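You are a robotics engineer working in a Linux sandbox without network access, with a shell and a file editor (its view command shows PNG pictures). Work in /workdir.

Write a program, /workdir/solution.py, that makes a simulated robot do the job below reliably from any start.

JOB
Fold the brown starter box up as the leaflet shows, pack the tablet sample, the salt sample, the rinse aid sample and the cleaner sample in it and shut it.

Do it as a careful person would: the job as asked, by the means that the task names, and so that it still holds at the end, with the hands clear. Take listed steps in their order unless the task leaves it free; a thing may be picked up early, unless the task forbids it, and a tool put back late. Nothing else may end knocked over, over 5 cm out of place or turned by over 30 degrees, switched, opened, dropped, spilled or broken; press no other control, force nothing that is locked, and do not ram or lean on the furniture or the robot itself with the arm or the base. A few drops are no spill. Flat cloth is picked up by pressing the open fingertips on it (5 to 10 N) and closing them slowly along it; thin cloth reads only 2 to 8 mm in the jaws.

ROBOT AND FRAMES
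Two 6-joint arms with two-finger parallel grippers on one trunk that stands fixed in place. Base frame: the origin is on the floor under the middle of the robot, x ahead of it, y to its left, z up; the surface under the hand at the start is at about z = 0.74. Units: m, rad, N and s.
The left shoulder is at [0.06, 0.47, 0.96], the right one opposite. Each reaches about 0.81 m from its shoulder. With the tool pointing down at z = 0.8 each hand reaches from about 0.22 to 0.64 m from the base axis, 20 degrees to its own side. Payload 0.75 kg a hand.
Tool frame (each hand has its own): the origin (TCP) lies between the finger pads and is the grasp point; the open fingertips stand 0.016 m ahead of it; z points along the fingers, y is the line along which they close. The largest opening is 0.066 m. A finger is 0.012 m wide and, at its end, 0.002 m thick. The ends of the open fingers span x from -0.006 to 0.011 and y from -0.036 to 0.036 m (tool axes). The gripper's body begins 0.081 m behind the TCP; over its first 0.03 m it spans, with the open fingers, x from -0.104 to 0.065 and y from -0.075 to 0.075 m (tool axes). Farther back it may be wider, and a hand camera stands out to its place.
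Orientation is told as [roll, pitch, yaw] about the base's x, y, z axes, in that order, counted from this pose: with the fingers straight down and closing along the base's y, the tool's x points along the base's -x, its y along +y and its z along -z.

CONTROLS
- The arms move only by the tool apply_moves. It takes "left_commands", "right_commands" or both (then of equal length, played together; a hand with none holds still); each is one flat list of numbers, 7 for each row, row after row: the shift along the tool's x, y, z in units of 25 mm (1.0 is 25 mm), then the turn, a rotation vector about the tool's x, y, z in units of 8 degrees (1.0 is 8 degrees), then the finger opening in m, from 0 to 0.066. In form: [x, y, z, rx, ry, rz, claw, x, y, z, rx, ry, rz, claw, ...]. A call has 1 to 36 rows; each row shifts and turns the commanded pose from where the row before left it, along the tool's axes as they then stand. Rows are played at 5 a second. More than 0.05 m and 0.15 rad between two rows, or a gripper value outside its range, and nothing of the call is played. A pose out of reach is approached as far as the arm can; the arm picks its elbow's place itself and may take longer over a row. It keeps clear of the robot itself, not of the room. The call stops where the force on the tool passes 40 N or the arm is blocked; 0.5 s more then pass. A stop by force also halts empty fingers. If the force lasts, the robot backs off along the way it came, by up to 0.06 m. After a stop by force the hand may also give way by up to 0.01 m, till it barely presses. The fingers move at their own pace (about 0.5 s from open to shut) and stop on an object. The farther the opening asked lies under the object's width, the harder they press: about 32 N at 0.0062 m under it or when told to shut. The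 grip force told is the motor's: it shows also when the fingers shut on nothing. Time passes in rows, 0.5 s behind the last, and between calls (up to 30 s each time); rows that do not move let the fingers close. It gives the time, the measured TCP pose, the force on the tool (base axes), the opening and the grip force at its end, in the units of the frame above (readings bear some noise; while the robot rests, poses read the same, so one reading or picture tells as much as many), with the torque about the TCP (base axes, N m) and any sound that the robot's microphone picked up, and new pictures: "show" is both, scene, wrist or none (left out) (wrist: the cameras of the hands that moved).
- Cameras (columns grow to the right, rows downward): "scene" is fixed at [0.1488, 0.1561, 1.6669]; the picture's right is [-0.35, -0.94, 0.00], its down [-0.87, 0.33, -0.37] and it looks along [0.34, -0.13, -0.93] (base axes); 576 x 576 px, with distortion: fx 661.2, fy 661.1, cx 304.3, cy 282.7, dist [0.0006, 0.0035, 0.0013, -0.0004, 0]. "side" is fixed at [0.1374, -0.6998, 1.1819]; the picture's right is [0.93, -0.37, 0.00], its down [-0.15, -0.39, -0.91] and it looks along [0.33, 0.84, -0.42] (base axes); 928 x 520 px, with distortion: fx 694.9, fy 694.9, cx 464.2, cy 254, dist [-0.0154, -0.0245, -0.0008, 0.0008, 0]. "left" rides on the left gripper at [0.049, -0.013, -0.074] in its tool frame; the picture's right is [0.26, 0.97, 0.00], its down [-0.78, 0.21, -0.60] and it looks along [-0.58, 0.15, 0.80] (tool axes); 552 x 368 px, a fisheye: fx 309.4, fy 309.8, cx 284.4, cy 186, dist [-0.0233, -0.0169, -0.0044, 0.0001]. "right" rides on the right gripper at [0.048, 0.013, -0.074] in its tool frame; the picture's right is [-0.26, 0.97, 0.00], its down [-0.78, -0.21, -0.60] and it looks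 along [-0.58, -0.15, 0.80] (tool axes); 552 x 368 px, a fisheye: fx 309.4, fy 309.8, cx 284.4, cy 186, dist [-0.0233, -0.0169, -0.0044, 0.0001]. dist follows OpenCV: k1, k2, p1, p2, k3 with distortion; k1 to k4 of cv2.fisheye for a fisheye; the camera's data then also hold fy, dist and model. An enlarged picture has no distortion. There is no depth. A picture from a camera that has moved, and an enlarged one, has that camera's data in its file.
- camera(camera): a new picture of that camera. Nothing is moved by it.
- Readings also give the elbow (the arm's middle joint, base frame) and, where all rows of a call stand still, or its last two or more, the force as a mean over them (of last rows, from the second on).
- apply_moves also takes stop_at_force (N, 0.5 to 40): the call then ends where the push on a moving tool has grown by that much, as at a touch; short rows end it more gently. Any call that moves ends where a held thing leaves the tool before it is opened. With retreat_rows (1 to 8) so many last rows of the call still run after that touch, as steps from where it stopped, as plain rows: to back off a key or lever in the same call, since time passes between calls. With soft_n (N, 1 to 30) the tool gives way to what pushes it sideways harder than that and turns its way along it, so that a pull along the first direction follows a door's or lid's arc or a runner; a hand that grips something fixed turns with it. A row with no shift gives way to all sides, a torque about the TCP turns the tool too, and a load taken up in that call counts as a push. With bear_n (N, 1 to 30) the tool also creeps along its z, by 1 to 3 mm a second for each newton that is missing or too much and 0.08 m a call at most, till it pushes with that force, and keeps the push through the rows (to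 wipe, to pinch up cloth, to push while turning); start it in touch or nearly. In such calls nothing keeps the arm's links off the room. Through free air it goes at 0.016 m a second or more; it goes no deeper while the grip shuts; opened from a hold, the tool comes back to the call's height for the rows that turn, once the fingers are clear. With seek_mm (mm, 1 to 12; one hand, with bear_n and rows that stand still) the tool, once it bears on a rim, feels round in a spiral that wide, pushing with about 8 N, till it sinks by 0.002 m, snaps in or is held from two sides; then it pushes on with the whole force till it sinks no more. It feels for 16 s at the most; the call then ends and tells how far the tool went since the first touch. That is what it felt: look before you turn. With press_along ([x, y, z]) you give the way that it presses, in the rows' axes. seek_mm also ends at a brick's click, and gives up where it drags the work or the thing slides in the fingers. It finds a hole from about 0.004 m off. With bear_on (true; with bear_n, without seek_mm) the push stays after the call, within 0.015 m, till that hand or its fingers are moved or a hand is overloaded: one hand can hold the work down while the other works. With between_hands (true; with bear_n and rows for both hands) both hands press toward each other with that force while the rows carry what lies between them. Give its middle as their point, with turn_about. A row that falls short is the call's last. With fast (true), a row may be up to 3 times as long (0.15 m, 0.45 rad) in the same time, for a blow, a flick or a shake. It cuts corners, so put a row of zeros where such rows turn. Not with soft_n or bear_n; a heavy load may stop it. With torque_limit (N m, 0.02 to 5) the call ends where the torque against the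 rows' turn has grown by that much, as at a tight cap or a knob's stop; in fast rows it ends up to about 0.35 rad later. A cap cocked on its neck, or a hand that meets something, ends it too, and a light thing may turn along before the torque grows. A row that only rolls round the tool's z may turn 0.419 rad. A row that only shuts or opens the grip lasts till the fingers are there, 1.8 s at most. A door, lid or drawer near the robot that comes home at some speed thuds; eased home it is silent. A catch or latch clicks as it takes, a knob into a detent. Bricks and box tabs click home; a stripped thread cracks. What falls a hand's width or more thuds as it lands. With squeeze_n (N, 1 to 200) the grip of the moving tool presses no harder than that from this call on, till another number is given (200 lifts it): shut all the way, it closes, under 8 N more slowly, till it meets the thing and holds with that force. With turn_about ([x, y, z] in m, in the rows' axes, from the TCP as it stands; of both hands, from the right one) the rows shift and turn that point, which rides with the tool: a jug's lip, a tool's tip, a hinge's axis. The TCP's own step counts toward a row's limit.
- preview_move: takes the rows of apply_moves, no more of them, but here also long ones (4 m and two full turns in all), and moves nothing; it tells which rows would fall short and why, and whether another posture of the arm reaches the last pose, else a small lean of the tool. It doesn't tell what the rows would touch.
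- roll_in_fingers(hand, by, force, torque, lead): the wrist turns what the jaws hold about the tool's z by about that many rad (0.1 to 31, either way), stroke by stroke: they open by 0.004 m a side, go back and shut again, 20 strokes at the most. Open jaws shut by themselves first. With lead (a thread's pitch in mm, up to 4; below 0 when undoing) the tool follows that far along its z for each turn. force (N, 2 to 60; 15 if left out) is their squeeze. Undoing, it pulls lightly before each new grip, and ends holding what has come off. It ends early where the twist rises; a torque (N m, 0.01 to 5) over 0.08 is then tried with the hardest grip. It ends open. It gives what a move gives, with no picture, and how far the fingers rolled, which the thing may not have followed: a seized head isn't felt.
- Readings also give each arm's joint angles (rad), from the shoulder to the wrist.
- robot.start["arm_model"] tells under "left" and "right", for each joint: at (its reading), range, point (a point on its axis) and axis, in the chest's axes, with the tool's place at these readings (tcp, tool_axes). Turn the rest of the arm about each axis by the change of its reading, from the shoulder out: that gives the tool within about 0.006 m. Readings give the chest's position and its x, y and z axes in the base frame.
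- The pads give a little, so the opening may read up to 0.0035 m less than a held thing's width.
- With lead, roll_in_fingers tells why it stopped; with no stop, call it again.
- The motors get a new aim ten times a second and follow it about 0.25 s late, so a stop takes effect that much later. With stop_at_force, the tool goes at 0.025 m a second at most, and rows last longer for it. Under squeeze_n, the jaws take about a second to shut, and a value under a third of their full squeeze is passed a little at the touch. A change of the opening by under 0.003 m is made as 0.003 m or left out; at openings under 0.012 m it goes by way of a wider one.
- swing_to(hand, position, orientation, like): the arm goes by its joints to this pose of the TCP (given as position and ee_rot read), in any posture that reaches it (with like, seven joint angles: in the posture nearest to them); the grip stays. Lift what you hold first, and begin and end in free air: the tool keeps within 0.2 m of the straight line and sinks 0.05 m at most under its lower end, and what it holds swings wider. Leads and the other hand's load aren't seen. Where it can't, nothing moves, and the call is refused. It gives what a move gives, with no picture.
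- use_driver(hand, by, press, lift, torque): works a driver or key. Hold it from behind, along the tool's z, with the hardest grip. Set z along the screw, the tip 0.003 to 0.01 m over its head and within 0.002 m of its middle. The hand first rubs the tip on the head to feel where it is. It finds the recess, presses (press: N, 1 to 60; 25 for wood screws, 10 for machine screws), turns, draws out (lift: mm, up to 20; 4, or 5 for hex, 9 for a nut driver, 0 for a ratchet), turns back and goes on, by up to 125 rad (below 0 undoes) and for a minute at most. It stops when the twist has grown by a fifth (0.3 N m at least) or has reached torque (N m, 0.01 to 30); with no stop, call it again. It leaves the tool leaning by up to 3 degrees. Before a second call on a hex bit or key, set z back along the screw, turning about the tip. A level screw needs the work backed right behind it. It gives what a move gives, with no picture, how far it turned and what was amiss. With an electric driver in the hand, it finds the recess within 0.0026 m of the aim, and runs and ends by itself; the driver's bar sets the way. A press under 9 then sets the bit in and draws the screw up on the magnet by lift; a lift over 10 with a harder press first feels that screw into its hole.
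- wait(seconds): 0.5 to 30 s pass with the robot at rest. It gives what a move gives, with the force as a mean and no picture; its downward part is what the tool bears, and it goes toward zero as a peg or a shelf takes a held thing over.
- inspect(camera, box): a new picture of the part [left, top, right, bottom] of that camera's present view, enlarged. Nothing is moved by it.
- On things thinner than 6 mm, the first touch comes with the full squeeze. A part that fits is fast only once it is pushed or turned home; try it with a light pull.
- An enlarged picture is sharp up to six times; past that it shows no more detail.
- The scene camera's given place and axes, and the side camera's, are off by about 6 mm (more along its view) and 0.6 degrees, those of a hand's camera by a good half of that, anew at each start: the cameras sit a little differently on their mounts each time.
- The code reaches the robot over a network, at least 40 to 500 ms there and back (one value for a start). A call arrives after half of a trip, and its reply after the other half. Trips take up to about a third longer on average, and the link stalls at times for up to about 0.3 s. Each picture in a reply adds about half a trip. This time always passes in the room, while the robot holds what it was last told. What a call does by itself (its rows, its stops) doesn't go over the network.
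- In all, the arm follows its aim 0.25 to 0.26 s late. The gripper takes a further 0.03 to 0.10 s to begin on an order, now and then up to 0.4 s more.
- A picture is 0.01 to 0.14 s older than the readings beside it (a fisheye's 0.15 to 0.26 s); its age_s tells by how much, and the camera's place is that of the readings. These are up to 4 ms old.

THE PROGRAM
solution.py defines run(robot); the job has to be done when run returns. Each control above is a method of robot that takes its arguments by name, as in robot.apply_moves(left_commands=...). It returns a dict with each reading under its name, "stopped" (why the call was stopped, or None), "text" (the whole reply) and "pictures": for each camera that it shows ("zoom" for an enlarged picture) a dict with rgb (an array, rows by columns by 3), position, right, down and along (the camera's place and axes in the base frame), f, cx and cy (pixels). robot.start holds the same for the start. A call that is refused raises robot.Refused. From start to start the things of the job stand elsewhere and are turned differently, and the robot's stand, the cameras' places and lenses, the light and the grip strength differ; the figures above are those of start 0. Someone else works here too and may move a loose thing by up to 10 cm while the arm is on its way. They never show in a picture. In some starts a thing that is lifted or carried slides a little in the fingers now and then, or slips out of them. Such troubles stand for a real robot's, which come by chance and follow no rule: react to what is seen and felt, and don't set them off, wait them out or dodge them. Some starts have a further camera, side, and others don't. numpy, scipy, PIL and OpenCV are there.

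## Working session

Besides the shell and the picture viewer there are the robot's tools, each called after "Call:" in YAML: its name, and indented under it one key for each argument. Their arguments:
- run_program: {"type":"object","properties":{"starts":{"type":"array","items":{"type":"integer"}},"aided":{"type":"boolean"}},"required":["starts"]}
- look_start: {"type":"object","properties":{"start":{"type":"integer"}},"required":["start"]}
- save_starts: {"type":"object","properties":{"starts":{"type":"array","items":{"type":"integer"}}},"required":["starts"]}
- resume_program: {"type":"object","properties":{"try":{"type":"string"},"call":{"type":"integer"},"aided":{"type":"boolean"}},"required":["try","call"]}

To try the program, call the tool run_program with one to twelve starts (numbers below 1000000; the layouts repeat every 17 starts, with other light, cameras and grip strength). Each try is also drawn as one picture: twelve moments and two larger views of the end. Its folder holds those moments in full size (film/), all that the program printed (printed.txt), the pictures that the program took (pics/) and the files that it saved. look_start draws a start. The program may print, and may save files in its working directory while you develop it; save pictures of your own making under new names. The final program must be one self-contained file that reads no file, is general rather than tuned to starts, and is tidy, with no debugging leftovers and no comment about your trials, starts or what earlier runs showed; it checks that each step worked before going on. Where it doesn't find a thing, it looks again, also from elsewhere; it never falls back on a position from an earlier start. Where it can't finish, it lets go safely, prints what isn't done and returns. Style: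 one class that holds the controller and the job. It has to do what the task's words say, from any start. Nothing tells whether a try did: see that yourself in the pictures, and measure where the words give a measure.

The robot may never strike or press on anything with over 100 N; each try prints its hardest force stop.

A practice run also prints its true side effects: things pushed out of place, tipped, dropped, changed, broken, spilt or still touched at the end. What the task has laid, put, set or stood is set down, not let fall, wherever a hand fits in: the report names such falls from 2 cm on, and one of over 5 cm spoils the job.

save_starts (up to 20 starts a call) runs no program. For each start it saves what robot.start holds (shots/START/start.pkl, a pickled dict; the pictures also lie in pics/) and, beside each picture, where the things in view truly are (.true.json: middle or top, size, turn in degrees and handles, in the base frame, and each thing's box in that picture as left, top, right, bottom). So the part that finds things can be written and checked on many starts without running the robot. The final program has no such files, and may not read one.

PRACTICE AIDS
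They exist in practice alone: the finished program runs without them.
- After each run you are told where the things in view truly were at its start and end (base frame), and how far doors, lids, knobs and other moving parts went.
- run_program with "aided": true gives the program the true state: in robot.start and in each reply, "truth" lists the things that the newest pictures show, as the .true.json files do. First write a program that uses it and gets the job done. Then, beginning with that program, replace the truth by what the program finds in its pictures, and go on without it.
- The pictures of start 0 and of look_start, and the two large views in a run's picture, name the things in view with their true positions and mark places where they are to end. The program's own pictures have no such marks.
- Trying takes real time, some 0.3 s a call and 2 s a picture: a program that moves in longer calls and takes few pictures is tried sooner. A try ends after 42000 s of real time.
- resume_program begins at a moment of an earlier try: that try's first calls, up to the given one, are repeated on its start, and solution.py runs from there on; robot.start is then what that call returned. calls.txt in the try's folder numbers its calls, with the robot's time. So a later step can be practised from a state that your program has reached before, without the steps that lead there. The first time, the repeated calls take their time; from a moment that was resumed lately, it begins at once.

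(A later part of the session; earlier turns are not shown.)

```bash
cd /workdir && cat src/10_head.py src/20_arm.py
```

```text
"""Fold the starter box, pack the four samples and shut it."""
import re
from collections import Counter

import cv2
import numpy as np
from scipy.optimize import minimize
from scipy.spatial import ConvexHull, cKDTree
from scipy.spatial.transform import Rotation

MM = 0.001
DEG = np.pi / 180
TABLE = 0.74
HANDS = ("left", "right")
OTHER = {"left": "right", "right": "left"}
SIDE = {"left": 1, "right": -1}
OPEN = 0.066
UP = np.array([0.0, 0.0, 1.0])
FREE = np.zeros(3)
HOVER = 0.11

# A crease on the robot's side is broken only with the box's middle this far within the table's edge, which bears it.
BEARING_INSET = 0.118

# A move's cost grows by one for each degree of strain in a joint and by two for each mm of room that it lacks.
EASY_COST, WORST_COST = 22, 160

# Arm: link lengths, joint limits and the behaviour of the servos.
SHOULDER = {hand: np.array([0.06, 0.47 * SIDE[hand], 0.96]) for hand in HANDS}
UPPER_ARM = np.array([0.05955, 0.0, 0.3])
FOREARM = 0.3
WRIST = 0.1998
JOINT_LOW = np.array([-2.0, -1.2, 0.42, -1.9, 0.2, -2.9])
JOINT_HIGH = np.array([2.0, 1.17, 2.7, 1.9, 2.05, 2.9])
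EASY_LOW = np.array([-110, -60, 42, -100, 22, -150]) * DEG
EASY_HIGH = np.array([110, 60, 150, 100, 112, 150]) * DEG
TRUNK_FRONT, TRUNK_TOP = 0.172, 0.895
READ_SIGNS = {"left": np.array([-1, 1, 1, -1, 1, -1]), "right": np.ones(6)}
FRICTION_BAND = np.array([0.09, 0.78, 0.36, 0.14, 0.18, 0.14]) * DEG
SAG = np.array([0.0, 0.144, 0.13, 0.4, 0.4, 0.0]) * DEG
STIFFNESS = np.array([43.0, 250.0, 227.0, 10.4, 37.0, 10.4])
TOOL_DOWN = np.diag([-1.0, 1.0, -1.0])
FLANGE = np.array([[0.0, 0.0, 1.0], [0.0, 1.0, 0.0], [-1.0, 0.0, 0.0]])

# Hand, in tool axes (mm). A finger is given for the +y side of a shut hand.
FINGERTIP = np.array([2.6, 0.0, 16.5]) * MM
FINGER = np.array([
    [7.4, 0.5, 17.0], [-2.1, 0.5, 16.2], [7.4, 1.6, 17.0], [-2.1, 1.6, 16.2],
    [16.5, 5.0, -28], [15, 26, -28], [-19, 5, -28], [-19, 26, -28],
    [27, 6, -42], [27, 26, -42], [27, 7, -60], [27, 26, -60],
    [-33, 7, -64], [-33, 26, -64], [12, 7, -81], [12, 26, -81], [-26, 7, -81], [-26, 26, -81]]) * MM
FINGER_OUTLINE = [((7.4, 1.6, 17.0), (12.0, 16.6, -10.0)), ((7.4, 0.6, 17.0), (-2.1, 0.5, 16.2)),
                  ((-2.1, 0.5, 16.2), (-13.5, 3.5, -13.8))]
FINGER_FACES = ConvexHull(FINGER).equations
HAND_BLOCKS = np.array([((-30, -75, -109), (16, 75, -81)), ((-33, -40, -109), (30, 40, -100)),
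                        ((40, -27, -96), (66, 27, -70)), ((-104, -24, -158), (-52, 24, -104)),
                        ((-55, -22, -150), (22, 22, -105)), ((-42, -32, -215), (22, 32, -145))]) * MM

# The blank, lying flat (mm): x across, y from the front wall to the lid, z up from the card's middle.
CARD = 3.0
PANELS = {
    "base": (None, None, None, [(-91.5, -71.5), (91.5, -71.5), (91.5, 71.5), (-91.5, 71.5)], ""),
    "front": ("base", (0, -71.5), (-1, 0), [(-91.5, -116.5), (91.5, -116.5), (91.5, -71.5), (-91.5, -71.5)], "13"),
    "top": ("front", (0, -116.5), (-1, 0), [(-88.5, -123.5), (88.5, -123.5), (88.5, -116.5), (-88.5, -116.5)], "13"),
    "inner": ("top", (0, -123.5), (-1, 0),
              [(-88.5, -123.5), (-85.5, -165.5), (-68, -165.5), (-65, -168.5), (-35, -168.5), (-32, -165.5),
               (32, -165.5), (35, -168.5), (65, -168.5), (68, -165.5), (85.5, -165.5), (88.5, -123.5)], "013579a"),
    "back": ("base", (0, 71.5), (1, 0), [(-91.5, 71.5), (91.5, 71.5), (91.5, 116.5), (-91.5, 116.5)], "13"),
    "lid": ("back", (0, 116.5), (1, 0), [(-87, 116.5), (87, 116.5), (87, 249.5), (-87, 249.5)], ""),
    "flap": ("lid", (0, 249.5), (1, 0), [(-82, 249.5), (82, 249.5), (70, 286), (-70, 286)], "123"),
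}
for sign, mark in ((1, "+"), (-1, "-")):
    for name, parent, pivot, axis, corners, cuts in (
            ("side", "base", (91.5, 0), (0, -1), [(91.5, -68), (136.5, -68), (136.5, 68), (91.5, 68)], "1"),
            ("ear", "side" + mark, (115, -68), (-1, 0),
             [(94, -68), (94, -126), (124.5, -126), (134.7, -105.5), (134.7, -68)], "0123"),
            ("rear", "side" + mark, (115, 68), (1, 0),
             [(135, 68), (135, 100.5), (124.5, 121), (94.3, 121), (94.3, 68)], "0123"),
            ("wing", "lid", (87, 183), (0, -1),
             [(87, 243), (87, 124), (95, 125.5), (103, 130.5), (110, 138), (117, 148.5), (124.5, 164), (124.5, 229)],
             "1234567")):
        PANELS[name + mark] = (parent, (sign * pivot[0], pivot[1]), (axis[0], sign * axis[1]),
                               [(sign * x, y) for x, y in corners], cuts)
FOLDS = [name for name in PANELS if name != "base"]

# The samples, in packing order: size (mm), tint (log of red and of blue over green), and berth in the box (mm, degrees).
SAMPLES = {"rinse aid": ((64, 32, 18), (-0.52, 0.47), (-35, 35, 0)),
           "cleaner": ((56, 36, 18), (0.50, -0.90), (35, 34, 0)),
           "tablet": ((62, 40, 18), (0.26, 0.52), (-31, -21, 90)),
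           "salt": ((62, 40, 18), (-0.82, -0.04), (31, -21, 90))}
CORNERS = np.array([(x, y, z) for x in (-0.5, 0.5) for y in (-0.5, 0.5) for z in (0, 1)])

# Where each unknown sits in the vector that the pictures refine, and how well it is known beforehand.
SLOTS = {"left": slice(0, 12), "right": slice(12, 24), "scene": slice(24, 30), "box": slice(30, 33)}
SLOTS.update({"left camera": slice(6, 12), "right camera": slice(18, 24)})
SLOTS.update({name: slice(33 + i, 34 + i) for i, name in enumerate(FOLDS)})
ARM_SPREAD = np.r_[np.array([1.2, 1.2, 1.2, 3, 2.5, 3]) * DEG, [4 * MM] * 3, [0.4 * DEG] * 3]
SPREAD = np.r_[ARM_SPREAD, ARM_SPREAD, [8 * MM] * 3, [0.7 * DEG] * 3, 0.05, 0.05, 0.3, [0.5] * len(FOLDS)]

# How an edge of the card shows in a picture, and how far each kind is trusted.
OUTLINE, DARK_LINE, SHADING = range(3)
TRUST = np.array([1.0, 0.7, 0.5])

# Shapes (degrees) from which a chain of panels is fitted: unrolled, sprung back and rolled; open, ajar and shut.
SHAPES = ({"front": 47, "top": 18, "inner": 1}, {"front": 45, "top": 55, "inner": 58}, {"front": 89, "top": 75, "inner": 103},
          {"back": 10, "lid": 14}, {"back": 50, "lid": 35}, {"back": 88, "lid": 92})


def turn(vector):
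    angle = np.sqrt(vector[0] ** 2 + vector[1] ** 2 + vector[2] ** 2)
    if angle < 1e-12:
        return np.eye(3)
    x, y, z = np.asarray(vector) / angle
    cross = np.array([[0, -z, y], [z, 0, -x], [-y, x, 0]])
    return np.eye(3) + np.sin(angle) * cross + (1 - np.cos(angle)) * cross @ cross


def turn_vector(matrix):
    return Rotation.from_matrix(matrix).as_rotvec()


def about_x(angle):
    c, s = np.cos(angle), np.sin(angle)
    return np.array([[1, 0, 0], [0, c, -s], [0, s, c]])


def about_y(angle):
    c, s = np.cos(angle), np.sin(angle)
    return np.array([[c, 0, s], [0, 1, 0], [-s, 0, c]])


def about_z(angle):
    c, s = np.cos(angle), np.sin(angle)
    return np.array([[c, -s, 0], [s, c, 0], [0, 0, 1]])


def unit(vector):
    vector = np.asarray(vector, float)
    return vector / (np.linalg.norm(vector, axis=-1, keepdims=True) + 1e-12)


def wrap(angle):
    return (angle + np.pi) % (2 * np.pi) - np.pi


def attitude(heading, tilt, roll=0.0):
    """Tool axes for fingers that lean by tilt toward heading and are rolled about themselves (degrees)."""
    return about_z(heading * DEG) @ about_y(-tilt * DEG) @ TOOL_DOWN @ about_z(roll * DEG)


def straddling(inward, tilt, lean, flip):
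    """Tool axes for jaws that close across a crease. The fingers point inward by tilt and along it by lean."""
    z = inward * np.sin(tilt * DEG) - UP * np.cos(tilt * DEG)
    y = (inward * np.cos(tilt * DEG) + UP * np.sin(tilt * DEG)) * flip
    return np.stack([np.cross(y, z), y, z], 1) @ about_y(-lean * DEG)


class Setback(Exception):
    """A step did not come out as it should."""


class Unfinished(Exception):
    """A step could not be done, for all its tries."""


class StarterBoxJob:
    def __init__(self, robot):
        self.robot = robot
        self.reply = robot.start
        self.scene_camera = robot.start["pictures"]["scene"]
        self.estimate = np.zeros(len(SPREAD))
        self.sent = {hand: self.read_pose(hand) for hand in HANDS}
        self.aim = {hand: self.read_joints(hand) for hand in HANDS}
        self.heading = {hand: np.zeros(6) for hand in HANDS}
        self.trim = {hand: np.zeros(6) for hand in HANDS}
        self.push = {hand: np.zeros(3) for hand in HANDS}
        self.width = {hand: OPEN for hand in HANDS}
        self.shades = None
        self.clicks = 0
        self.tries = Counter()
        self.last_try = None
        self.doubtful = []
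        self.samples = {}
        self.clutter = np.zeros((0, 3))
        self.table_edge = TRUNK_FRONT
        self.mount = {}
        for hand in HANDS:
            place, axes = self.given_camera(robot.start["pictures"][hand])
            tcp, tool = self.read_pose(hand)
            self.mount[hand] = tool.T @ (place - tcp), tool.T @ axes
        self.rims = self.card_rims()
        self.slabs = self.card_slabs()
        self.grids = self.panel_grids()

    # ------------------------------------------------------------------ arm model

    @staticmethod
    def chain(hand, q):
        """TCP, tool axes, elbow and wrist for six joint angles."""
        axes = about_z(q[0]) @ about_y(q[1])
        elbow = SHOULDER[hand] + axes @ UPPER_ARM
        axes = axes @ about_y(q[2] - np.pi / 2)
        wrist = elbow + FOREARM * axes[:, 0]
        axes = axes @ about_x(q[3]) @ about_y(q[4]) @ about_x(q[5])
        return wrist + WRIST * axes[:, 0], axes @ FLANGE, elbow, wrist

    @staticmethod
    def solve(hand, tcp, tool):
        """Joint angles for a tool pose; the arm is stretched toward a pose that is out of reach."""
        reach = tcp - WRIST * tool[:, 2] - SHOULDER[hand]
        upper, lean = np.linalg.norm(UPPER_ARM), np.arctan2(UPPER_ARM[2], UPPER_ARM[0])
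        span = min(np.linalg.norm(reach), upper + FOREARM - 1e-6)
        rise = np.arctan2(reach[2], np.hypot(reach[0], reach[1]))
        rise += np.arccos((upper ** 2 + span ** 2 - FOREARM ** 2) / (2 * upper * span))
        bend = np.arccos((upper ** 2 + FOREARM ** 2 - span ** 2) / (2 * upper * FOREARM))
        q = [np.arctan2(reach[1], reach[0]), lean - rise, 1.5 * np.pi - bend - lean]
        rest = (about_z(q[0]) @ about_y(q[1] + q[2] - np.pi / 2)).T @ tool @ FLANGE.T
        return np.array(q + [np.arctan2(rest[1, 0], -rest[2, 0]), np.arccos(np.clip(rest[0, 0], -1, 1)),
                             np.arctan2(rest[0, 1], rest[0, 2])])

    def joint_axes(self, hand, q):
        """The direction of each joint's axis and a point on it."""
        _, tool, elbow, wrist = self.chain(hand, q)
        level = about_z(q[0])[:, 1]
        forearm = unit(wrist - elbow)
        directions = np.array([[0, 0, 1], level, level, forearm, turn(forearm * q[3]) @ level, tool[:, 2]])
        return directions, np.array([SHOULDER[hand], SHOULDER[hand], elbow, wrist, wrist, wrist])

    def tip_jacobian(self, hand, q):
        tcp, tool, _, _ = self.chain(hand, q)
        directions, points = self.joint_axes(hand, q)
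        return np.cross(directions, tcp + tool @ FINGERTIP - points).T

    def weight_torque(self, hand, q):
        tcp, tool, elbow, wrist = self.chain(hand, q)
        directions, points = self.joint_axes(hand, q)
        torque = np.zeros(6)
        for mass, centre, joints in ((0.8, 0.75 * elbow + 0.25 * SHOULDER[hand], 2), (0.75, (elbow + wrist) / 2, 3),
                                     (0.1, wrist, 3), (0.75, tcp + tool @ [-0.01, 0, -0.11], 6)):
            torque[:joints] -= 9.81 * mass * np.cross(directions, centre - points)[:joints, 2]
        return torque

    def read_pose(self, hand):
        angles = self.reply[hand + "_ee_rot"]
        return np.array(self.reply[hand + "_position"]), Rotation.from_euler("xyz", angles).as_matrix() @ TOOL_DOWN

    def read_joints(self, hand):
        return self.solve(hand, *self.read_pose(hand))

    def joints(self, hand):
        """The true joint angles: the readings with the calibrated offsets."""
        return self.read_joints(hand) + self.estimate[SLOTS[hand]][:6]

    def tip(self, hand, finger=0, q=None, width=None):
        """Where the middle of the fingertips is (finger 0), or the tip of the finger on the -y or +y side."""
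        tcp, tool, _, _ = self.chain(hand, self.joints(hand) if q is None else q)
        width = self.reply[hand + "_width"] if width is None else width
        return tcp + tool @ (FINGERTIP + [0, finger * width / 2, 0])

    def posture(self, hand, point, tool, finger=0, width=0.0):
        """Joint angles that put a fingertip at a point."""
        return self.solve(hand, point - tool @ (FINGERTIP + [0, finger * width / 2, 0]), tool)

    @staticmethod
    def in_range(q):
        return bool(np.all(q > JOINT_LOW) and np.all(q < JOINT_HIGH))

    def hand_parts(self, width):
        """The hand as convex parts in tool axes: the two fingers first."""
        parts = [(FINGER + [0, width / 2, 0]) * [1, side, 1] for side in (-1, 1)]
        for low, high in HAND_BLOCKS:
            parts.append(np.array(np.meshgrid(*zip(low, high))).reshape(3, -1).T)
        return parts

    def arm_parts(self, hand, q, width):
        tcp, tool, elbow, wrist = self.chain(hand, q)
        parts = [tcp + part @ tool.T for part in self.hand_parts(width)]
        corners = np.vstack([np.eye(3), -np.eye(3)]) * 0.042
        for a, b in ((wrist, elbow), (elbow, SHOULDER[hand])):
            parts.append(np.vstack([a + corners, b + corners]))
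        return parts

    # ------------------------------------------------------------------ motion

    def command_pose(self, hand, q, push):
        """The pose to ask for, so that the soft joints end up at q and press with the force push."""
        step = q - self.aim[hand]
        self.heading[hand] = np.clip(self.heading[hand] + step / (0.04 * DEG), -1, 1)
        self.aim[hand], self.push[hand] = q, push
        lead = FRICTION_BAND * self.heading[hand] - SAG * self.weight_torque(hand, q) + self.trim[hand]
        lead += self.tip_jacobian(hand, q).T @ push / STIFFNESS
        return self.chain(hand, q - self.estimate[SLOTS[hand]][:6] + lead)[:2]

    def play(self, tracks, carrying=False, **options):
        """Play rows of (joints, opening, push) for one hand or both."""
        count = max(len(track) for track in tracks.values())
        batch, sources = {hand: [] for hand in tracks}, []
        for index in range(count):
            goals = {}
            for hand, track in tracks.items():
                q, self.width[hand], push = track[min(index, len(track) - 1)]
                goals[hand] = self.command_pose(hand, q, push)
            pieces = 1 + int(max(max(np.linalg.norm(goal[0] - self.sent[hand][0]) / 0.048,
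                                     np.linalg.norm(turn_vector(self.sent[hand][1].T @ goal[1])) / 0.145)
                                 for hand, goal in goals.items()))
            sources += [index] * pieces
            for hand, (place, axes) in goals.items():
                shift = (place - self.sent[hand][0]) / pieces
                swing = turn_vector(self.sent[hand][1].T @ axes) / pieces
                for piece in range(pieces):
                    before = self.sent[hand][1] @ turn(swing * piece)
                    batch[hand].append([*(before.T @ shift / 0.025), *(swing / (8 * DEG)), self.width[hand]])
                self.sent[hand] = place, axes
        size = -(-len(sources) // -(-len(sources) // 36))
        for first in range(0, len(sources), size):
            commands = {hand + "_commands": [float(v) for row in rows[first:first + size] for v in row]
                        for hand, rows in batch.items()}
            self.reply = self.robot.apply_moves(**commands, **options)
            self.clicks += sum(line.count("click") for line in self.reply["text"].splitlines() if "heard" in line)
            stopped = self.reply["stopped"]
            if stopped:
                for hand in tracks:
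                    self.start_afresh(hand)
                if carrying or "left the tool" not in stopped:
                    raise Setback(stopped.split(";")[0])
                # Card that leaves the jaws is no mishap: the rest of the rows follow.
                row = re.search(r"row (\d+)", stopped)
                if row:
                    index = sources[min(first + int(row.group(1)), len(sources) - 1)]
                    self.play({hand: track[min(index, len(track) - 1):] for hand, track in tracks.items()})
                return
            short = [hand for hand in tracks if f"{hand} hand out of reach" in self.reply["text"]]
            for hand in short:
                self.start_afresh(hand)
            if short:
                return

    def start_afresh(self, hand):
        """After a stop, the robot holds the hand where it has got to."""
        q = self.read_joints(hand)
        self.sent[hand] = self.chain(hand, q - SAG * self.weight_torque(hand, q))[:2]
        self.aim[hand] = self.joints(hand)
        self.heading[hand], self.trim[hand], self.push[hand] = np.zeros(6), np.zeros(6), np.zeros(3)

    def swing(self, hand, q):
        """Go to a posture straight through joint space."""
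        self.trim[hand] = np.zeros(6)
        place, axes = self.command_pose(hand, q, np.zeros(3))
        angles = Rotation.from_matrix(axes @ TOOL_DOWN).as_euler("xyz")
        self.reply = self.robot.swing_to(hand=hand, position=place.tolist(), orientation=angles.tolist(),
                                         like=np.insert(q * READ_SIGNS[hand], 2, 0.0).tolist())
        self.sent[hand] = place, axes
        if self.reply["stopped"]:
            self.start_afresh(hand)
            raise Setback(self.reply["stopped"].split(";")[0])

    def set_width(self, hand, width, **options):
        if width != self.width[hand]:
            self.play({hand: [(self.aim[hand], width, self.push[hand])]}, **options)

    def line_track(self, hand, stops, step=0.01, finger=0, start=None):
        """Rows along which a fingertip runs straight from stop to stop: (point, tool axes, opening, push)."""
        q, width, push = start or (self.aim[hand], self.width[hand], self.push[hand])
        here, tool = self.tip(hand, finger, q, width), self.chain(hand, q)[1]
        track = []
        for point, axes, opening, force in stops:
            swing = turn_vector(tool.T @ axes)
            count = 1 + int(max(np.linalg.norm(point - here) / step, np.linalg.norm(swing) / min(0.13, 12 * step),
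                                abs(opening - width) / (2 * step) if finger else 0))
            for share in np.linspace(0, 1, count + 1)[1:]:
                gap = width + (opening - width) * share if finger else opening
                q = self.posture(hand, here + (point - here) * share, tool @ turn(swing * share), finger, gap)
                track.append((q, gap, push + (np.asarray(force, float) - push) * share))
            here, tool, width, push = point, axes, opening, np.asarray(force, float)
        return track

    def glide(self, hand, point, tool=None, width=None, push=(0, 0, 0), step=0.01, finger=0, **options):
        tool = self.chain(hand, self.aim[hand])[1] if tool is None else tool
        width = self.width[hand] if width is None else width
        track = self.line_track(hand, [(np.asarray(point, float), tool, width, push)], step, finger)
        self.play({hand: track}, **options)

    def settle(self, hand, tolerance=0.8 * MM, tries=3):
        """In free air, work off what the servos still miss of the aim."""
        for _ in range(tries):
            if np.linalg.norm(self.tip(hand) - self.tip(hand, q=self.aim[hand])) < tolerance:
                return
            miss = self.aim[hand] - self.joints(hand)
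            moving = np.abs(miss) > np.array([0.04, 0.04, 0.05, 0.25, 0.1, 0.5]) * DEG
            turned = moving & (miss * self.heading[hand] <= 0)
            self.heading[hand] = np.where(moving, np.sign(miss), self.heading[hand])
            self.trim[hand] = self.trim[hand] + np.where(moving, np.where(turned, 0.5, 0.9) * miss, 0)
            self.play({hand: [(self.aim[hand], self.width[hand], self.push[hand])]})

    def parked(self, hand):
        return self.posture(hand, np.array([0.30, 0.43 * SIDE[hand], 0.95]), attitude(-20 * SIDE[hand], 5))
```

```bash
cd /workdir && cat src/50_pack.py && ls runs/120_start1012 && ls runs/120_start1012/pics | tr '\n' ' ' | cut -c1-2500
```

```text
    # ------------------------------------------------------------------ packing

    def obstacles(self, skip=()):
        """Points on the card, on the samples and on all else that stands about, but for the named."""
        points = [self.card_points(skip), self.clutter]
        for name, (place, size) in self.samples.items():
            if name not in skip:
                corners = self.block(place, size)[1::2]
                points += [np.linspace(a, b, 8) for a in corners for b in corners]
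        return np.vstack(points)

    def find_sample(self, name):
        """Look for a sample where it was last, then all over the table, from above and with the hands' cameras."""
        last = np.r_[self.samples[name][0][:2], TABLE] if name in self.samples else None

        def views():
            if last is not None:
                yield self.look("scene", last, 0.34)
                yield from self.glance(self.nearer_hand(last), last)
            yield self.look("scene")
            for y in (0.15, -0.15, 0.0, 0.3, -0.3):
                for x in (0.6, 0.42):
                    yield from self.glance("left" if y >= 0 else "right", np.array([x, y, TABLE]))

        best = (0.65, None, None)
        for view in views():
            quality, place, size = self.spot_sample(view, name)
            if quality > 0:
                quality += 0.06 * (last is not None and np.linalg.norm(place[:2] - last[:2]) < 0.015)
                quality += 0.12 * (self.floor_at(place) > 0) - 0.1 * (place[0] > 0.76)
                best = max(best, (quality, place, size), key=lambda match: match[0])
            if best[0] > 0.84:
                break
        self.samples.pop(name, None)
        if best[1] is not None:
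            self.samples[name] = best[1:]

    @staticmethod
    def nearer_hand(point):
        return min(HANDS, key=lambda hand: np.linalg.norm(point - SHOULDER[hand]))

    def is_packed(self, name):
        """Whether a sample was last seen on the box's floor, clear of where the wings and the flap come down.

        It has to lie in its own berth too, unless it has been laid there in vain for some times."""
        if name not in self.samples:
            return False
        corners = np.array([self.in_box(corner) for corner in self.block(*self.samples[name])])
        astray = np.linalg.norm(corners.mean(0)[:2] - SAMPLES[name][2][:2]) > 9 and self.tries["pack", name] < 4
        return bool(np.all(np.abs(corners[:, :2] - [0, 1]) < [80, 59.5])) and not astray

    def carrying_stops(self, name, hand, place, berth):
        """Ways to take a sample by its long sides and lay it on the card; the hand leans along it to reach farther."""
        start, end = np.r_[place[:2], TABLE + self.floor_at(place)], self.on_box(*berth[:2], CARD)
        grip, options = self.samples[name][1][1] * MM, []
        gap = grip + 0.012 if self.in_tray(start) else min(grip + 0.024, OPEN)
        for heading in np.arange(-2, 3) * 180 + place[2] / DEG:
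            for last in np.arange(-3, 4) * 180 + self.yaw() / DEG + berth[2]:
                if abs(heading - self.bearing(hand, start)) > 135 or abs(last - self.bearing(hand, end)) > 135:
                    continue
                for tilt in range(-10, 36, 5):
                    for lean in (-10, -5, 0, 5, 10):
                        for ease in {0, lean}:
                            rise = UP * (0.004 + abs(np.sin(lean * DEG)) * grip / 2)
                            first = attitude(heading, tilt) @ about_x(lean * DEG)
                            final = attitude(last, tilt) @ about_x(ease * DEG)
                            options.append((abs(tilt - 5) / 5 + abs(lean) / 2 + abs(ease) / 4 + abs(last - heading) / 60, 0,
                                            [(start + rise, first, gap, FREE), (end + rise, final, grip + 0.01, FREE)]))
        cost, _, stops, _ = self.rate(hand, options, self.obstacles([name]))
        return cost, hand, stops

    def in_tray(self, point):
        return bool(np.all(np.abs(self.in_box(point)[:2]) < [91, 71]))

    def plan_carry(self, name):
        """The best way for a sample to its berth. If one hand can't go all the way, the other takes it over on the open lid."""
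        place, berth = self.samples[name][0], SAMPLES[name][2]
        plans = [self.carrying_stops(name, hand, place, berth) for hand in HANDS]
        if min(plan[0] for plan in plans) > EASY_COST and self.floor_at(place) == 0:
            for y in (150, 180):
                cost, hand, stops = self.carrying_stops(name, self.lid_hand(), place, (0, y, 90))
                onward = self.carrying_stops(name, self.front_hand(), np.r_[stops[1][0][:2], self.yaw() + np.pi / 2], berth)
                plans.append((max(cost, onward[0]), hand, stops))
        return min(plans, key=lambda plan: plan[0])

    def lies_awkwardly(self, name):
        """Whether a sample on the table is hard for both hands to take, wherever it is to go."""
        place = self.samples[name][0]
        here = (*self.in_box(np.r_[place[:2], TABLE])[:2], (place[2] - self.yaw()) / DEG)
        return self.floor_at(place) == 0 and all(self.carrying_stops(name, hand, place, here)[0] > 8 for hand in HANDS)

    def pulling_stops(self, name, hand):
        """Ways to draw a sample nearer with two fingertips on its top, turning it to point toward the shoulder.

        The fingers stay steep: their tips grip, but their backs would slide."""
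        place, size = self.samples[name]
        top, axes = np.r_[place[:2], TABLE + (size[2] + 2) * MM], about_z(place[2])
        bearing, others = self.bearing(hand, top), cKDTree(np.vstack([self.obstacles([name]), self.footprint()])[:, :2])
        swing = np.clip(wrap(2 * (bearing * DEG - place[2])) / 2 / DEG, -50, 50)
        face = (np.array(size[:2]) / 2 - [7, 6]) * MM
        nearest = -np.sign(about_z(bearing * DEG)[:, 0] @ axes)[:2] * face
        options = []
        for veer in range(-75, 76, 15):
            way = about_z((bearing + veer) * DEG)[:, 0]
            for length in (0.015, 0.03, 0.045, 0.06, 0.075):
                path = np.linspace(top - way * 0.01, top - way * length, 5)[:, :2]
                room = others.query(path)[0].min()
                lack = max(0, 0.048 - room) + 0.1 * (room < min(0.038, others.query(top[:2])[0]))
                far = max(0, np.linalg.norm(path[-1] - SHOULDER[hand][:2]) - 0.61)
                # A sample that is almost out of reach is touched near its corner, and follows like a trailer.
                for offset, turned in ((0, swing), (0.5, 0), (0.9, 0)):
                    jaws = np.abs(about_z((bearing - turned / 2) * DEG)[:, 1] @ axes)[:2]
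                    width = 2 * (face * (1 - offset) / np.maximum(jaws, 0.1)).min()
                    touch = top + axes[:, :2] @ nearest * offset
                    for tilt in (25, 30, 35, 39):
                        first, final = (attitude(bearing + turned * share, tilt) for share in (-0.5, 0.5))
                        options.append((lack * 3000 + far * 300 + tilt / 10 + max(0, tilt - 35) + offset * 15, 0,
                                        [(touch + UP * 0.01 - first[:, 2] * 0.03, first, OPEN, FREE),
                                         (touch, first, width, FREE), (touch - way * length, final, width, FREE)]))
        cost, _, stops, _ = self.rate(hand, options, self.obstacles([name]))
        return cost, hand, stops

    def confirm_sample(self, hand, name):
        """Look from close by whether a sample still lies where it was seen, and tell by how much it is off."""
        self.settle(hand, 1.5 * MM)
        self.reply = self.robot.wait(seconds=0.5)
        place = self.samples[name][0]
        quality, seen, _ = self.spot_sample(self.look(hand), name, place)
        self.note_seen(name, quality, seen)
        if quality < 0.55 or np.linalg.norm(seen[:2] - place[:2]) > 0.015 or abs(wrap(2 * (seen[2] - place[2]))) > 24 * DEG:
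            raise Setback(f"the {name} sample is no longer where it was")
        return np.r_[seen[:2] - place[:2], 0]

    def pull_sample(self, name):
        cost, hand, stops = min((self.pulling_stops(name, hand) for hand in HANDS), key=lambda plan: plan[0])
        if cost > WORST_COST:
            raise Setback(f"the {name} sample is out of reach")
        hover, (point, tool, width, _), (goal, turned, _, _) = stops
        self.come_down(hand, hover)
        shift = self.confirm_sample(hand, name)
        point, goal = point + shift, goal + shift
        while self.overreach(hand, self.posture(hand, point, tool)) > 0:
            point = point + unit((SHOULDER[hand] - point) * [1, 1, 0]) * MM
        self.glide(hand, point + UP * 0.01, tool, width)
        self.settle(hand, 1.5 * MM)
        press = -UP * 4
        self.play({hand: self.line_track(hand, [(point + UP * 0.002, tool, width, FREE), (point, tool, width, press)], 0.003)})
        self.note_touch(hand)
        self.glide(hand, goal, turned, push=press, step=0.003)
        self.note_touch(hand)
        self.withdraw(hand)

    def footprint(self):
        return np.vstack([shift + self.grids[name] @ axes.T for name, (shift, axes) in self.panel_frames().items()])

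    def holds(self, hand, size):
        return -5 * MM < self.reply[hand + "_width"] - size[1] * MM < 6 * MM

    def pack(self, name):
        """Lay a sample in its berth, or bring it within better reach."""
        cost, hand, ((point, tool, gap, _), (end, final, loose, _)) = self.plan_carry(name)
        size = self.samples[name][1]
        if cost > EASY_COST and self.lies_awkwardly(name) and self.attempt("pull", name) < 6:
            return self.pull_sample(name)
        self.attempt("pack", name)
        if cost > WORST_COST:
            raise Setback(f"there is no room to take the {name} sample")
        self.come_down(hand, (point + UP * 0.012 - tool[:, 2] * 0.035, tool, gap, FREE))
        # What the hand's camera sees otherwise than the scene's holds for the berth too, if that is close by.
        shift = self.confirm_sample(hand, name)
        point, end = point + shift, end + shift * (np.linalg.norm(end - point) < 0.03)
        self.play({hand: self.line_track(hand, [(point + UP * 0.02, tool, gap, FREE), (point, tool, gap, FREE)], 0.006)})
        self.settle(hand, 1.5 * MM, 2)
        self.set_width(hand, 0.0, squeeze_n=7)
        self.reply = self.robot.wait(seconds=0.5)
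        if not self.holds(hand, size):
            raise Setback(f"the {name} sample was missed")
        inside = np.clip(self.in_box(point)[:2], (-140, -120), (140, 290))
        outside = self.on_box(*inside, 0) * [1, 1, 0] + UP * point[2]
        way = [(point + UP * 0.026, tool), (outside + UP * 0.026, tool), (outside + UP * 0.054, tool),
               (end + UP * 0.051, final)]
        try:
            self.lay_down(hand, way, end, loose)
        except Setback:
            if self.holds(hand, size):
                above = np.r_[self.tip(hand)[:2], end[2] + 0.054], self.chain(hand, self.aim[hand])[1]
                self.lay_down(hand, [above, (point + UP * 0.054, tool)], point, gap)
            raise
        self.samples[name] = np.r_[end[:2], np.arctan2(final[1, 1], final[0, 1]) + np.pi / 2], size
        self.withdraw(hand, -final[:, 2] * 0.02)

    def lay_down(self, hand, way, end, width):
        """Carry what the hand holds along a way of (point, tool axes), set it down gently and let go."""
        self.play({hand: self.line_track(hand, [(spot, axes, 0.0, FREE) for spot, axes in way], 0.012)}, True)
        self.glide(hand, end + UP * 0.025, step=0.008, carrying=True)
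        self.settle(hand, 2 * MM, 2)
        tool = way[-1][1]
        self.play({hand: self.line_track(hand, [(end + UP * 0.003, tool, 0.0, FREE), (end, tool, 0.0, -UP * 1.5)], 0.004)})
        self.set_width(hand, width)

    def note_seen(self, name, quality, seen):
        pass

    def note_touch(self, hand):
        pass
calls.txt
ck_39.pkl
ck_40.pkl
ck_41.pkl
ck_42.pkl
ck_43.pkl
ck_44.pkl
ck_45.pkl
ck_46.pkl
ck_47.pkl
film
film.png
log.txt
pics
printed.txt
solution.py
views.pkl
1175_zoom.json 1175_zoom.png 1176_left.json 1176_left.png 1177_right.json 1177_right.png 1178_zoom.json 1178_zoom.png 1184_zoom.json 1184_zoom.png 1188_left.json 1188_left.png 1194_right.json 1194_right.png 1197_zoom.json 1197_zoom.png 1198_zoom.json 1198_zoom.png 1199_zoom.json 1199_zoom.png 1200_zoom.json 1200_zoom.png 1201_scene.json 1201_scene.png 1215_zoom.json 1215_zoom.png 1217_zoom.json 1217_zoom.png 1219_zoom.json 1219_zoom.png 1221_zoom.json 1221_zoom.png 1223_zoom.json 1223_zoom.png 1225_zoom.json 1225_zoom.png 1227_zoom.json 1227_zoom.png 1228_zoom.json 1228_zoom.png 1231_zoom.json 1231_zoom.png 1233_zoom.json 1233_zoom.png 1234_zoom.json 1234_zoom.png 1244_zoom.json 1244_zoom.png 1248_left.json 1248_left.png 1253_right.json 1253_right.png 1276_zoom.json 1276_zoom.png 1278_zoom.json 1278_zoom.png 1281_zoom.json 1281_zoom.png 1292_zoom.json 1292_zoom.png 1304_zoom.json 1304_zoom.png 1305_zoom.json 1305_zoom.png 1308_left.json 1308_left.png 1313_right.json 1313_right.png 1339_zoom.json 1339_zoom.png 1341_zoom.json 1341_zoom.png 1344_zoom.json 1344_zoom.png 1355_zoom.json 1355_zoom.png 1361_zoom.json 1361_zoom.png 1365_left.json 1365_left.png 1371_right.json 1371_right.png 1397_zoom.json 1397_zoom.png 1399_zoom.json 1399_zoom.png 1402_zoom.json 1402_zoom.png 1413_zoom.json 1413_zoom.png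 1419_zoom.json 1419_zoom.png 1423_left.json 1423_left.png 1429_right.json 1429_right.png 1455_zoom.json 1455_zoom.png 1457_zoom.json 1457_zoom.png 1461_zoom.json 1461_zoom.png 1472_zoom.json 1472_zoom.png 1478_zoom.json 1478_zoom.png 1482_left.json 1482_left.png 1488_right.json 1488_right.png 1512_zoom.json 1512_zoom.png 1514_zoom.json 1514_zoom.png 1517_zoom.json 1517_zoom.png 1529_zoom.json 1529_zoom.png 1535_zoom.json 1535_zoom.png 1539_left.json 1539_left.png 1545_right.json 1545_right.png 1570_zoom.json 1570_zoom.png 1572_zoom.json 1572_zoom.png 1577_zoom.json 1577_zoom.png 1588_zoom.json 1588_zoom.png 1595_zoom.json 1595_zoom.png 1599_left.json 1599_left.png 1605_right.json 1605_right.png 1629_zoom.json 1629_zoom.png 1631_zoom.json 1631_zoom.png 1636_zoom.json 1636_zoom.png 1647_zoom.json 1647_zoom.png 1653_zoom.json 1653_zoom.png 1657_left.json 1657_left.png 1663_right.json 1663_right.png 
```

```bash
cd /workdir && cat dev/sheet.py | head -40; python3 dev/sheet.py 120_start1012 1170 1345 2>&1 | tail -2; cat exp/r1.py; cat exp/lib_a.py | head -120
```

```text
"""sheet.py run lo hi [kinds] [cols] [size]: contact sheet of a run's pictures"""
import sys,glob,os,cv2,numpy as np
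run,lo,hi=sys.argv[1],int(sys.argv[2]),int(sys.argv[3]); kinds=sys.argv[4].split(',') if len(sys.argv)>4 else None
cols=int(sys.argv[5]) if len(sys.argv)>5 else 4; S=int(sys.argv[6]) if len(sys.argv)>6 else 360
fs=sorted((int(os.path.basename(f).split('_')[0]),f) for f in glob.glob(f'runs/{run}/pics/*.png'))
fs=[(n,f) for n,f in fs if lo<=n<=hi and (not kinds or f.split('_')[-1][:-4] in kinds)]
ims=[]
for n,f in fs:
    im=cv2.imread(f); s=S/im.shape[1]; im=cv2.resize(im,None,fx=s,fy=s,interpolation=cv2.INTER_AREA)
    im=np.clip(im.astype(float)*1.35,0,255).astype(np.uint8)
    cv2.putText(im,os.path.basename(f)[:-4],(4,14),0,0.45,(0,255,255),1); ims.append(im)
H=max(i.shape[0] for i in ims); ims=[np.pad(i,((0,H-i.shape[0]),(0,S-i.shape[1]),(0,0))) for i in ims]
while len(ims)%cols: ims.append(ims[0]*0)
cv2.imwrite('view/sheet.png',np.vstack([np.hstack(ims[k:k+cols]) for k in range(0,len(ims),cols)])); print(len(fs),[n for n,_ in fs])
37 [1175, 1176, 1177, 1178, 1184, 1188, 1194, 1197, 1198, 1199, 1200, 1201, 1215, 1217, 1219, 1221, 1223, 1225, 1227, 1228, 1231, 1233, 1234, 1244, 1248, 1253, 1276, 1278, 1281, 1292, 1304, 1305, 1308, 1313, 1339, 1341, 1344]
class Exp(Base):
    def main(s):
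        s.reply=s.robot.start; s.op='?'
        for h in HANDS:
            s.start_afresh(h); log(h,s.in_box(s.tip(h)).round(0),'w',s.reply[h+'_width'],s.reply[h+'_grip_force'],s.reply[h+'_contact_force'])
        s.truth(None,.5); s.robot.camera(camera='left'); s.robot.camera(camera='right')
        log({k:v['centre'] for k,v in s.robot.fresh.items() if 'sample' in k})
        if 'side' in s.robot.start['pictures'] or s.sidecam: s.side(s.on_box(0,60,40),.3)
        s.width={'left':0.0,'right':0.012}
        s.set_width('left',0.04); s.withdraw('left',-s.chain('left',s.aim['left'])[1][:,2]*0.04); s.withdraw('right')
        s.expect({'back':28,'lid':4}); s.doubtful=['back','lid']; s.check()
        s.shut(); log('DONE')
class Base(Dev):
    verbose=0; only=None; cracks=False; aided=True
    def __init__(s,*a): super().__init__(*a); s.sidecam=getattr(s,'sidecam',None); s.notes=[]; s.checks=[]; s.ops=getattr(s,'ops',0)
    def note_choice(s,hand,cost,finger,stops,poses,lacks):
        if s.verbose: log('  choice',hand,'cost %.0f'%cost,'lacks',lacks.round(0),'at',s.in_box(stops[0][0]).round(0),'z',(stops[0][1][:,2]@about_z(s.yaw())).round(2),'q',np.degrees(poses[0][0]).round(0))
        if (cost>15 or lacks.sum()>4) and cost<90: s.notes.append('%s%.0f%s'%(hand[0],cost,lacks.round().astype(int).tolist() if lacks.sum()>1 else ''))
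    def peek(s,P=None,size=.2):
        s.look('scene',s.on_box(0,0,0) if P is None else P,size); f=s.robot.fresh
        return {k:round(x['now']) for k,x in f.items() if 'now' in x and abs(x['now'])>1.5 and (s.only is None or k in s.only)}
    def trace(s,hand,stops,finger=0,step=.005,most=5.0,extra=FREE):
        for st in stops:
            extra=super().trace(hand,[st],finger,step,most,extra)
            if s.verbose>2: s.side(st[0],.2)
            if s.verbose: log('    ',s.in_box(st[0]).round(0),'lag',((st[0]-s.tip(hand,finger))@about_z(s.yaw())/MM).round(0),'x',(extra@about_z(s.yaw())).round(1),'w%.0f'%(s.reply[hand+'_width']*1e3),'F',np.round(s.reply[hand+'_contact_force']).astype(int),'q',np.degrees(s.aim[hand]).round().astype(int),s.peek(st[0]) if s.verbose>1 else '')
        if s.aided and s.doubtful: s.notes.append('held '+' '.join('%s%d'%kv for kv in s.peek(stops[-1][0]).items() if kv[0] in s.doubtful))
        return extra
    def note_step(s):
        if s.aided: s.notes.append('top '+' '.join('%s%d'%kv for kv in s.peek(None,.5).items() if abs(kv[1]-s.angle(kv[0]))>2.5))
    def note_clamp(s,h,t): s.notes.append('%d:%.0f'%(t,s.reply[h+'_width']*1e3))
    def note_seen(s,n,q,p): s.notes.append('seen %.2f %s'%(q,None if p is None else ((p-s.samples[n][0])*[1e3,1e3,57]).round().astype(int).tolist()))
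    def note_touch(s,h): s.notes.append('z%.0f/%.0f F%s'%((s.tip(h,0,s.aim[h])[2]-TABLE)*1e3,(s.tip(h)[2]-TABLE)*1e3,np.round(s.reply[h+'_contact_force']).astype(int).tolist()))
    def note_fit(s): s.fitted=s.estimate.copy()
    def place_box(s,*a): s.placed=super().place_box(*a); return s.placed
    def fit_folds(s,views,names):
        a=super().fit_folds(views,names); est=s.estimate.copy(); before=s.expected; err=''
        if 'box' in s.robot.T:
            s.adopt(); truth=s.estimate; s.estimate=est; e=est-truth; e[32]=wrap(e[32])
            err=' '.join('%s%+.0f'%(k,e[SLOTS[k]][0]/DEG) for k in names if abs(e[SLOTS[k]][0])>3.5*DEG)
            if np.abs(e[30:33]*[1e3,1e3,100]).max()>2: err+=' %s'%(e[30:33]*[1e3,1e3,57]).round().astype(int).tolist()
            if err: err='ERR '+err
        else: truth=est
        s.checks.append(dict(views=[i for i,v in enumerate(s.views) if any(v['rgb'] is w['rgb'] for w in views)],names=list(names),before=before,truth=truth,est=est,fresh=set(s.robot.recent),op=s.op,samples=dict(s.samples)))
        b=s.estimate[SLOTS['box']]; d=(b-before[SLOTS['box']]); d[2]=wrap(d[2]); far=np.abs(d*[1e3,1e3,100]).max()>4
        log('%2d c%d t%.0f %s'%(s.ops,s.robot.n,s.reply['time'],s.op),'|',' '.join(s.notes),'=>',' '.join('%s%.0f'%(k,s.angle(k)) for k in FOLDS if abs(s.estimate-s.last)[SLOTS[k]]>3*DEG),'@%.0f,%.0f,%.0f'%(b[0]*1e3,b[1]*1e3,b[2]/DEG) if s.op=='drag' or far else '','d%s'%(d*[1e3,1e3,57]).round().astype(int).tolist() if far and s.op!='drag' else '','a%.2f/%.2f'%(s.placed,a) if min(a,s.placed)<.75 else '',err)
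        s.notes=[]; s.op=''
    def check(s):
        s.robot.recent=set(); s.expected=s.estimate.copy(); super().check(); s.last=s.estimate.copy(); s.checkpoint(str(s.ops)); s.ops+=1
    def calibrate(s):
        super().calibrate(); s.last=s.estimate.copy(); s.op='cal'; s.aided='box' in s.robot.T; s.check()
def _tag(name):
    def f(s,*a,**k):
        s.op=' '.join([name]+[str(x) for x in a if isinstance(x,str) and x not in HANDS]); return getattr(StarterBoxJob,name)(s,*a,**k)
    setattr(Base,name,f)
for _n in('drag','pry','tilt_box','fold_over','fold_ear','roll_front','pack','pull_sample','raise_back','shut_lid','press_lid'): _tag(_n)
_rb=Base.raise_back
def _raise_back(s,top):
    s.verbose=2; s.only=('back','lid')
    try: return _rb(s,top)
    finally: s.verbose=0; s.only=None
Base.raise_back=_raise_back
def print(*a):
    log('   PRINT',a[0][:90])
```

```bash
cd /workdir && cut -c1-260 runs/120_start1012/log.txt | head -120
```

```text
left [-85.  78.  98.] w 0.0024 7.4 [-6.3, 14.5, -3.5]
right [ 36. -31.  21.] w 0.0132 0.0 [0.5, -0.6, 14.8]
   TRUE  {'wing-': 91.8, 'inner': 99.2, 'top': 79.7, 'ear+': 89.6, 'front': 89.5, 'side+': 89.6, 'rear-': 85.5, 'lid': 31.5, 'ear-': 89.9, 'rear+': 86.5} [[0.389, -0.057, 0.742], 2.0, 1]
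{'tablet sample': [0.357, -0.076, 0.752], 'salt sample': [0.42, -0.076, 0.752], 'rinse aid sample': [0.357, -0.023, 0.753], 'cleaner sample': [0.417, -0.022, 0.753]}
   TEXT call 1219 left hand out of reach, : row 5 (row 5: the arm would meet the other arm; short by 0.011 m and 0.0 rad)
39 c1235 t2142 ? |  => back15 lid23 @387,-54,1 d[2, 0, 2]  
  choice left cost 1 lacks [0. 0. 0. 0.] at [-85. 147.  59.] z [-0.11  0.04 -0.99] q [-56.  34.  89.  -4.  63.  30.]
  choice right cost 25 lacks [0. 0. 0. 0.] at [ 30. -34.  21.] z [ 0.  0. -1.] q [47. 48. 70.  0. 62. 15.]
     [-85. 139.  68.] lag [ 1. -2.  1.] x [ 0.3 -0.5  0.6] w2 F [-7 10 -3] q [-57  35  84  -3  68  27] {'lid': 15}
     [-85. 130.  77.] lag [-0. -2.  1.] x [ 0.4 -0.9  0.9] w2 F [-8 12 -2] q [-58  37  79  -1  72  25] {'lid': 15}
     [-85. 121.  84.] lag [-0. -1.  1.] x [ 0.5 -1.1  1.2] w2 F [-7 12 -2] q [-60  39  74   0  77  23] {'lid': 18}
     [-85. 110.  89.] lag [-1. -1.  0.] x [ 0.5 -1.4  1.3] w2 F [-9 16 -4] q [-61  42  68   1  82  21] {'lid': 19}
     [-85.  99.  94.] lag [-0. -1.  0.] x [ 0.5 -1.4  1.3] w2 F [-10  18  -3] q [-62  46  60   3  88  19] {'lid': 21}
     [-85.  87.  97.] lag [-1. -1.  0.] x [ 0.5 -1.5  1.2] w2 F [-9 21 -4] q [-63  50  52   4  94  18] {'lid': 21}
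     [-85.  75.  98.] lag [-1. -3.  0.] x [ 0.6 -1.8  0.8] w2 F [-11  25  -5] q [-64  56  41   5 101  17] {'lid': 21}
   TEXT call 1269 left hand out of reach, : row 1 (row 1: the arm would meet the other arm; short by 0.01 m and 0.035 rad)
     [-85.  87.  97.] lag [-0. 10. -1.] x [-0.4  0.9 -0. ] w2 F [-8 17 -3] q [-64  55  43   5  99  17] {'lid': 21}
   TEXT call 1271 left hand out of reach, : row 1 (row 1: the arm would meet the other arm; short by 0.007 m and 0.017 rad)
     [-85.  99.  94.] lag [-0. 22. -4.] x [-0.4  0.9 -0.1] w2 F [-7 16 -3] q [-64  55  43   5  99  17] {'lid': 21}
   TEXT call 1275 left hand out of reach, : row 3 (row 3: the arm would meet the other arm; short by 0.006 m and 0.017 rad)
   PRINT shutting the lid: it found no way there; nothing moved
40 c1292 t2234 raise_back | r25 held lid21 held lid21 => back23 lid19 flap55    
   STOP call 1332 stopped (left hand): the force on the tool passed its limit at 45 N (the re
   PRINT shutting the lid: stopped (left hand): the force on the tool passed its limit at 45 N (the
   STOP call 1335 stopped (left hand): the force on the tool passed its limit at 40 N (the re
   TEXT call 1344 heard: thud, thud
41 c1352 t2358 shut_lid | held lid63 back91 top top84 inner95 flap51 lid62 back91 rear+100 rear-99 top flap51 lid62 back91 rear+100 rear-99 top84 wing-92 inner95 held back90 lid90 => back78 lid59 flap86 rear+89 wing+92 rear-89 wing-92 @190,-120,-0 d[-195, -68,
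   TEXT call 1358 right hand out of reach, : row 1 (row 1: the arm would meet the robot's body; short by 0.007 m and 0.017 rad)
   TEXT call 1359 right hand out of reach, : row 5 (row 5: the arm would meet the robot's body; short by 0.004 m and 0.017 rad)
42 c1409 t2483 shut_lid | l29[0, 13, 0, 0] r30[0, 13, 0, 0] held  top  top  held  => back51 lid66   a0.82/0.17 ERR  [-129, -83, 76]
43 c1466 t2605 shut_lid | l29[0, 13, 0, 0] r30[0, 13, 0, 0] held  top  top  held  =>    a0.82/0.18 ERR  [-129, -82, 76]
44 c1524 t2724 shut_lid | l29[0, 13, 0, 0] r30[0, 13, 0, 0] held  top  top  held  =>    a0.82/0.18 ERR  [-129, -83, 76]
   TEXT call 1529 right hand out of reach, : row 1 (row 1: the arm would meet the robot's body; short by 0.006 m and 0.017 rad)
   TEXT call 1530 right hand out of reach, : row 4 (row 4: the arm would meet the robot's body; short by 0.004 m and 0.017 rad)
45 c1580 t2844 shut_lid | l29[0, 13, 0, 0] r30[0, 13, 0, 0] held  top  top  held  =>    a0.82/0.17 ERR  [-129, -84, 76]
46 c1639 t2967 shut_lid | l29[0, 13, 0, 0] r30[0, 13, 0, 0] held  top  top  held  =>    a0.82/0.18 ERR  [-129, -83, 76]
   TEXT call 1644 right hand out of reach, : row 1 (row 1: the arm would meet the robot's body; short by 0.005 m and 0.017 rad)
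   TEXT call 1645 right hand out of reach, : row 5 (row 5: the arm would meet the robot's body; short by 0.004 m and 0.017 rad)
47 c1697 t3092 shut_lid | l29[0, 13, 0, 0] r30[0, 13, 0, 0] held  top  top  held  =>    a0.83/0.17 ERR  [-129, -82, 76]
UNFINISHED
```

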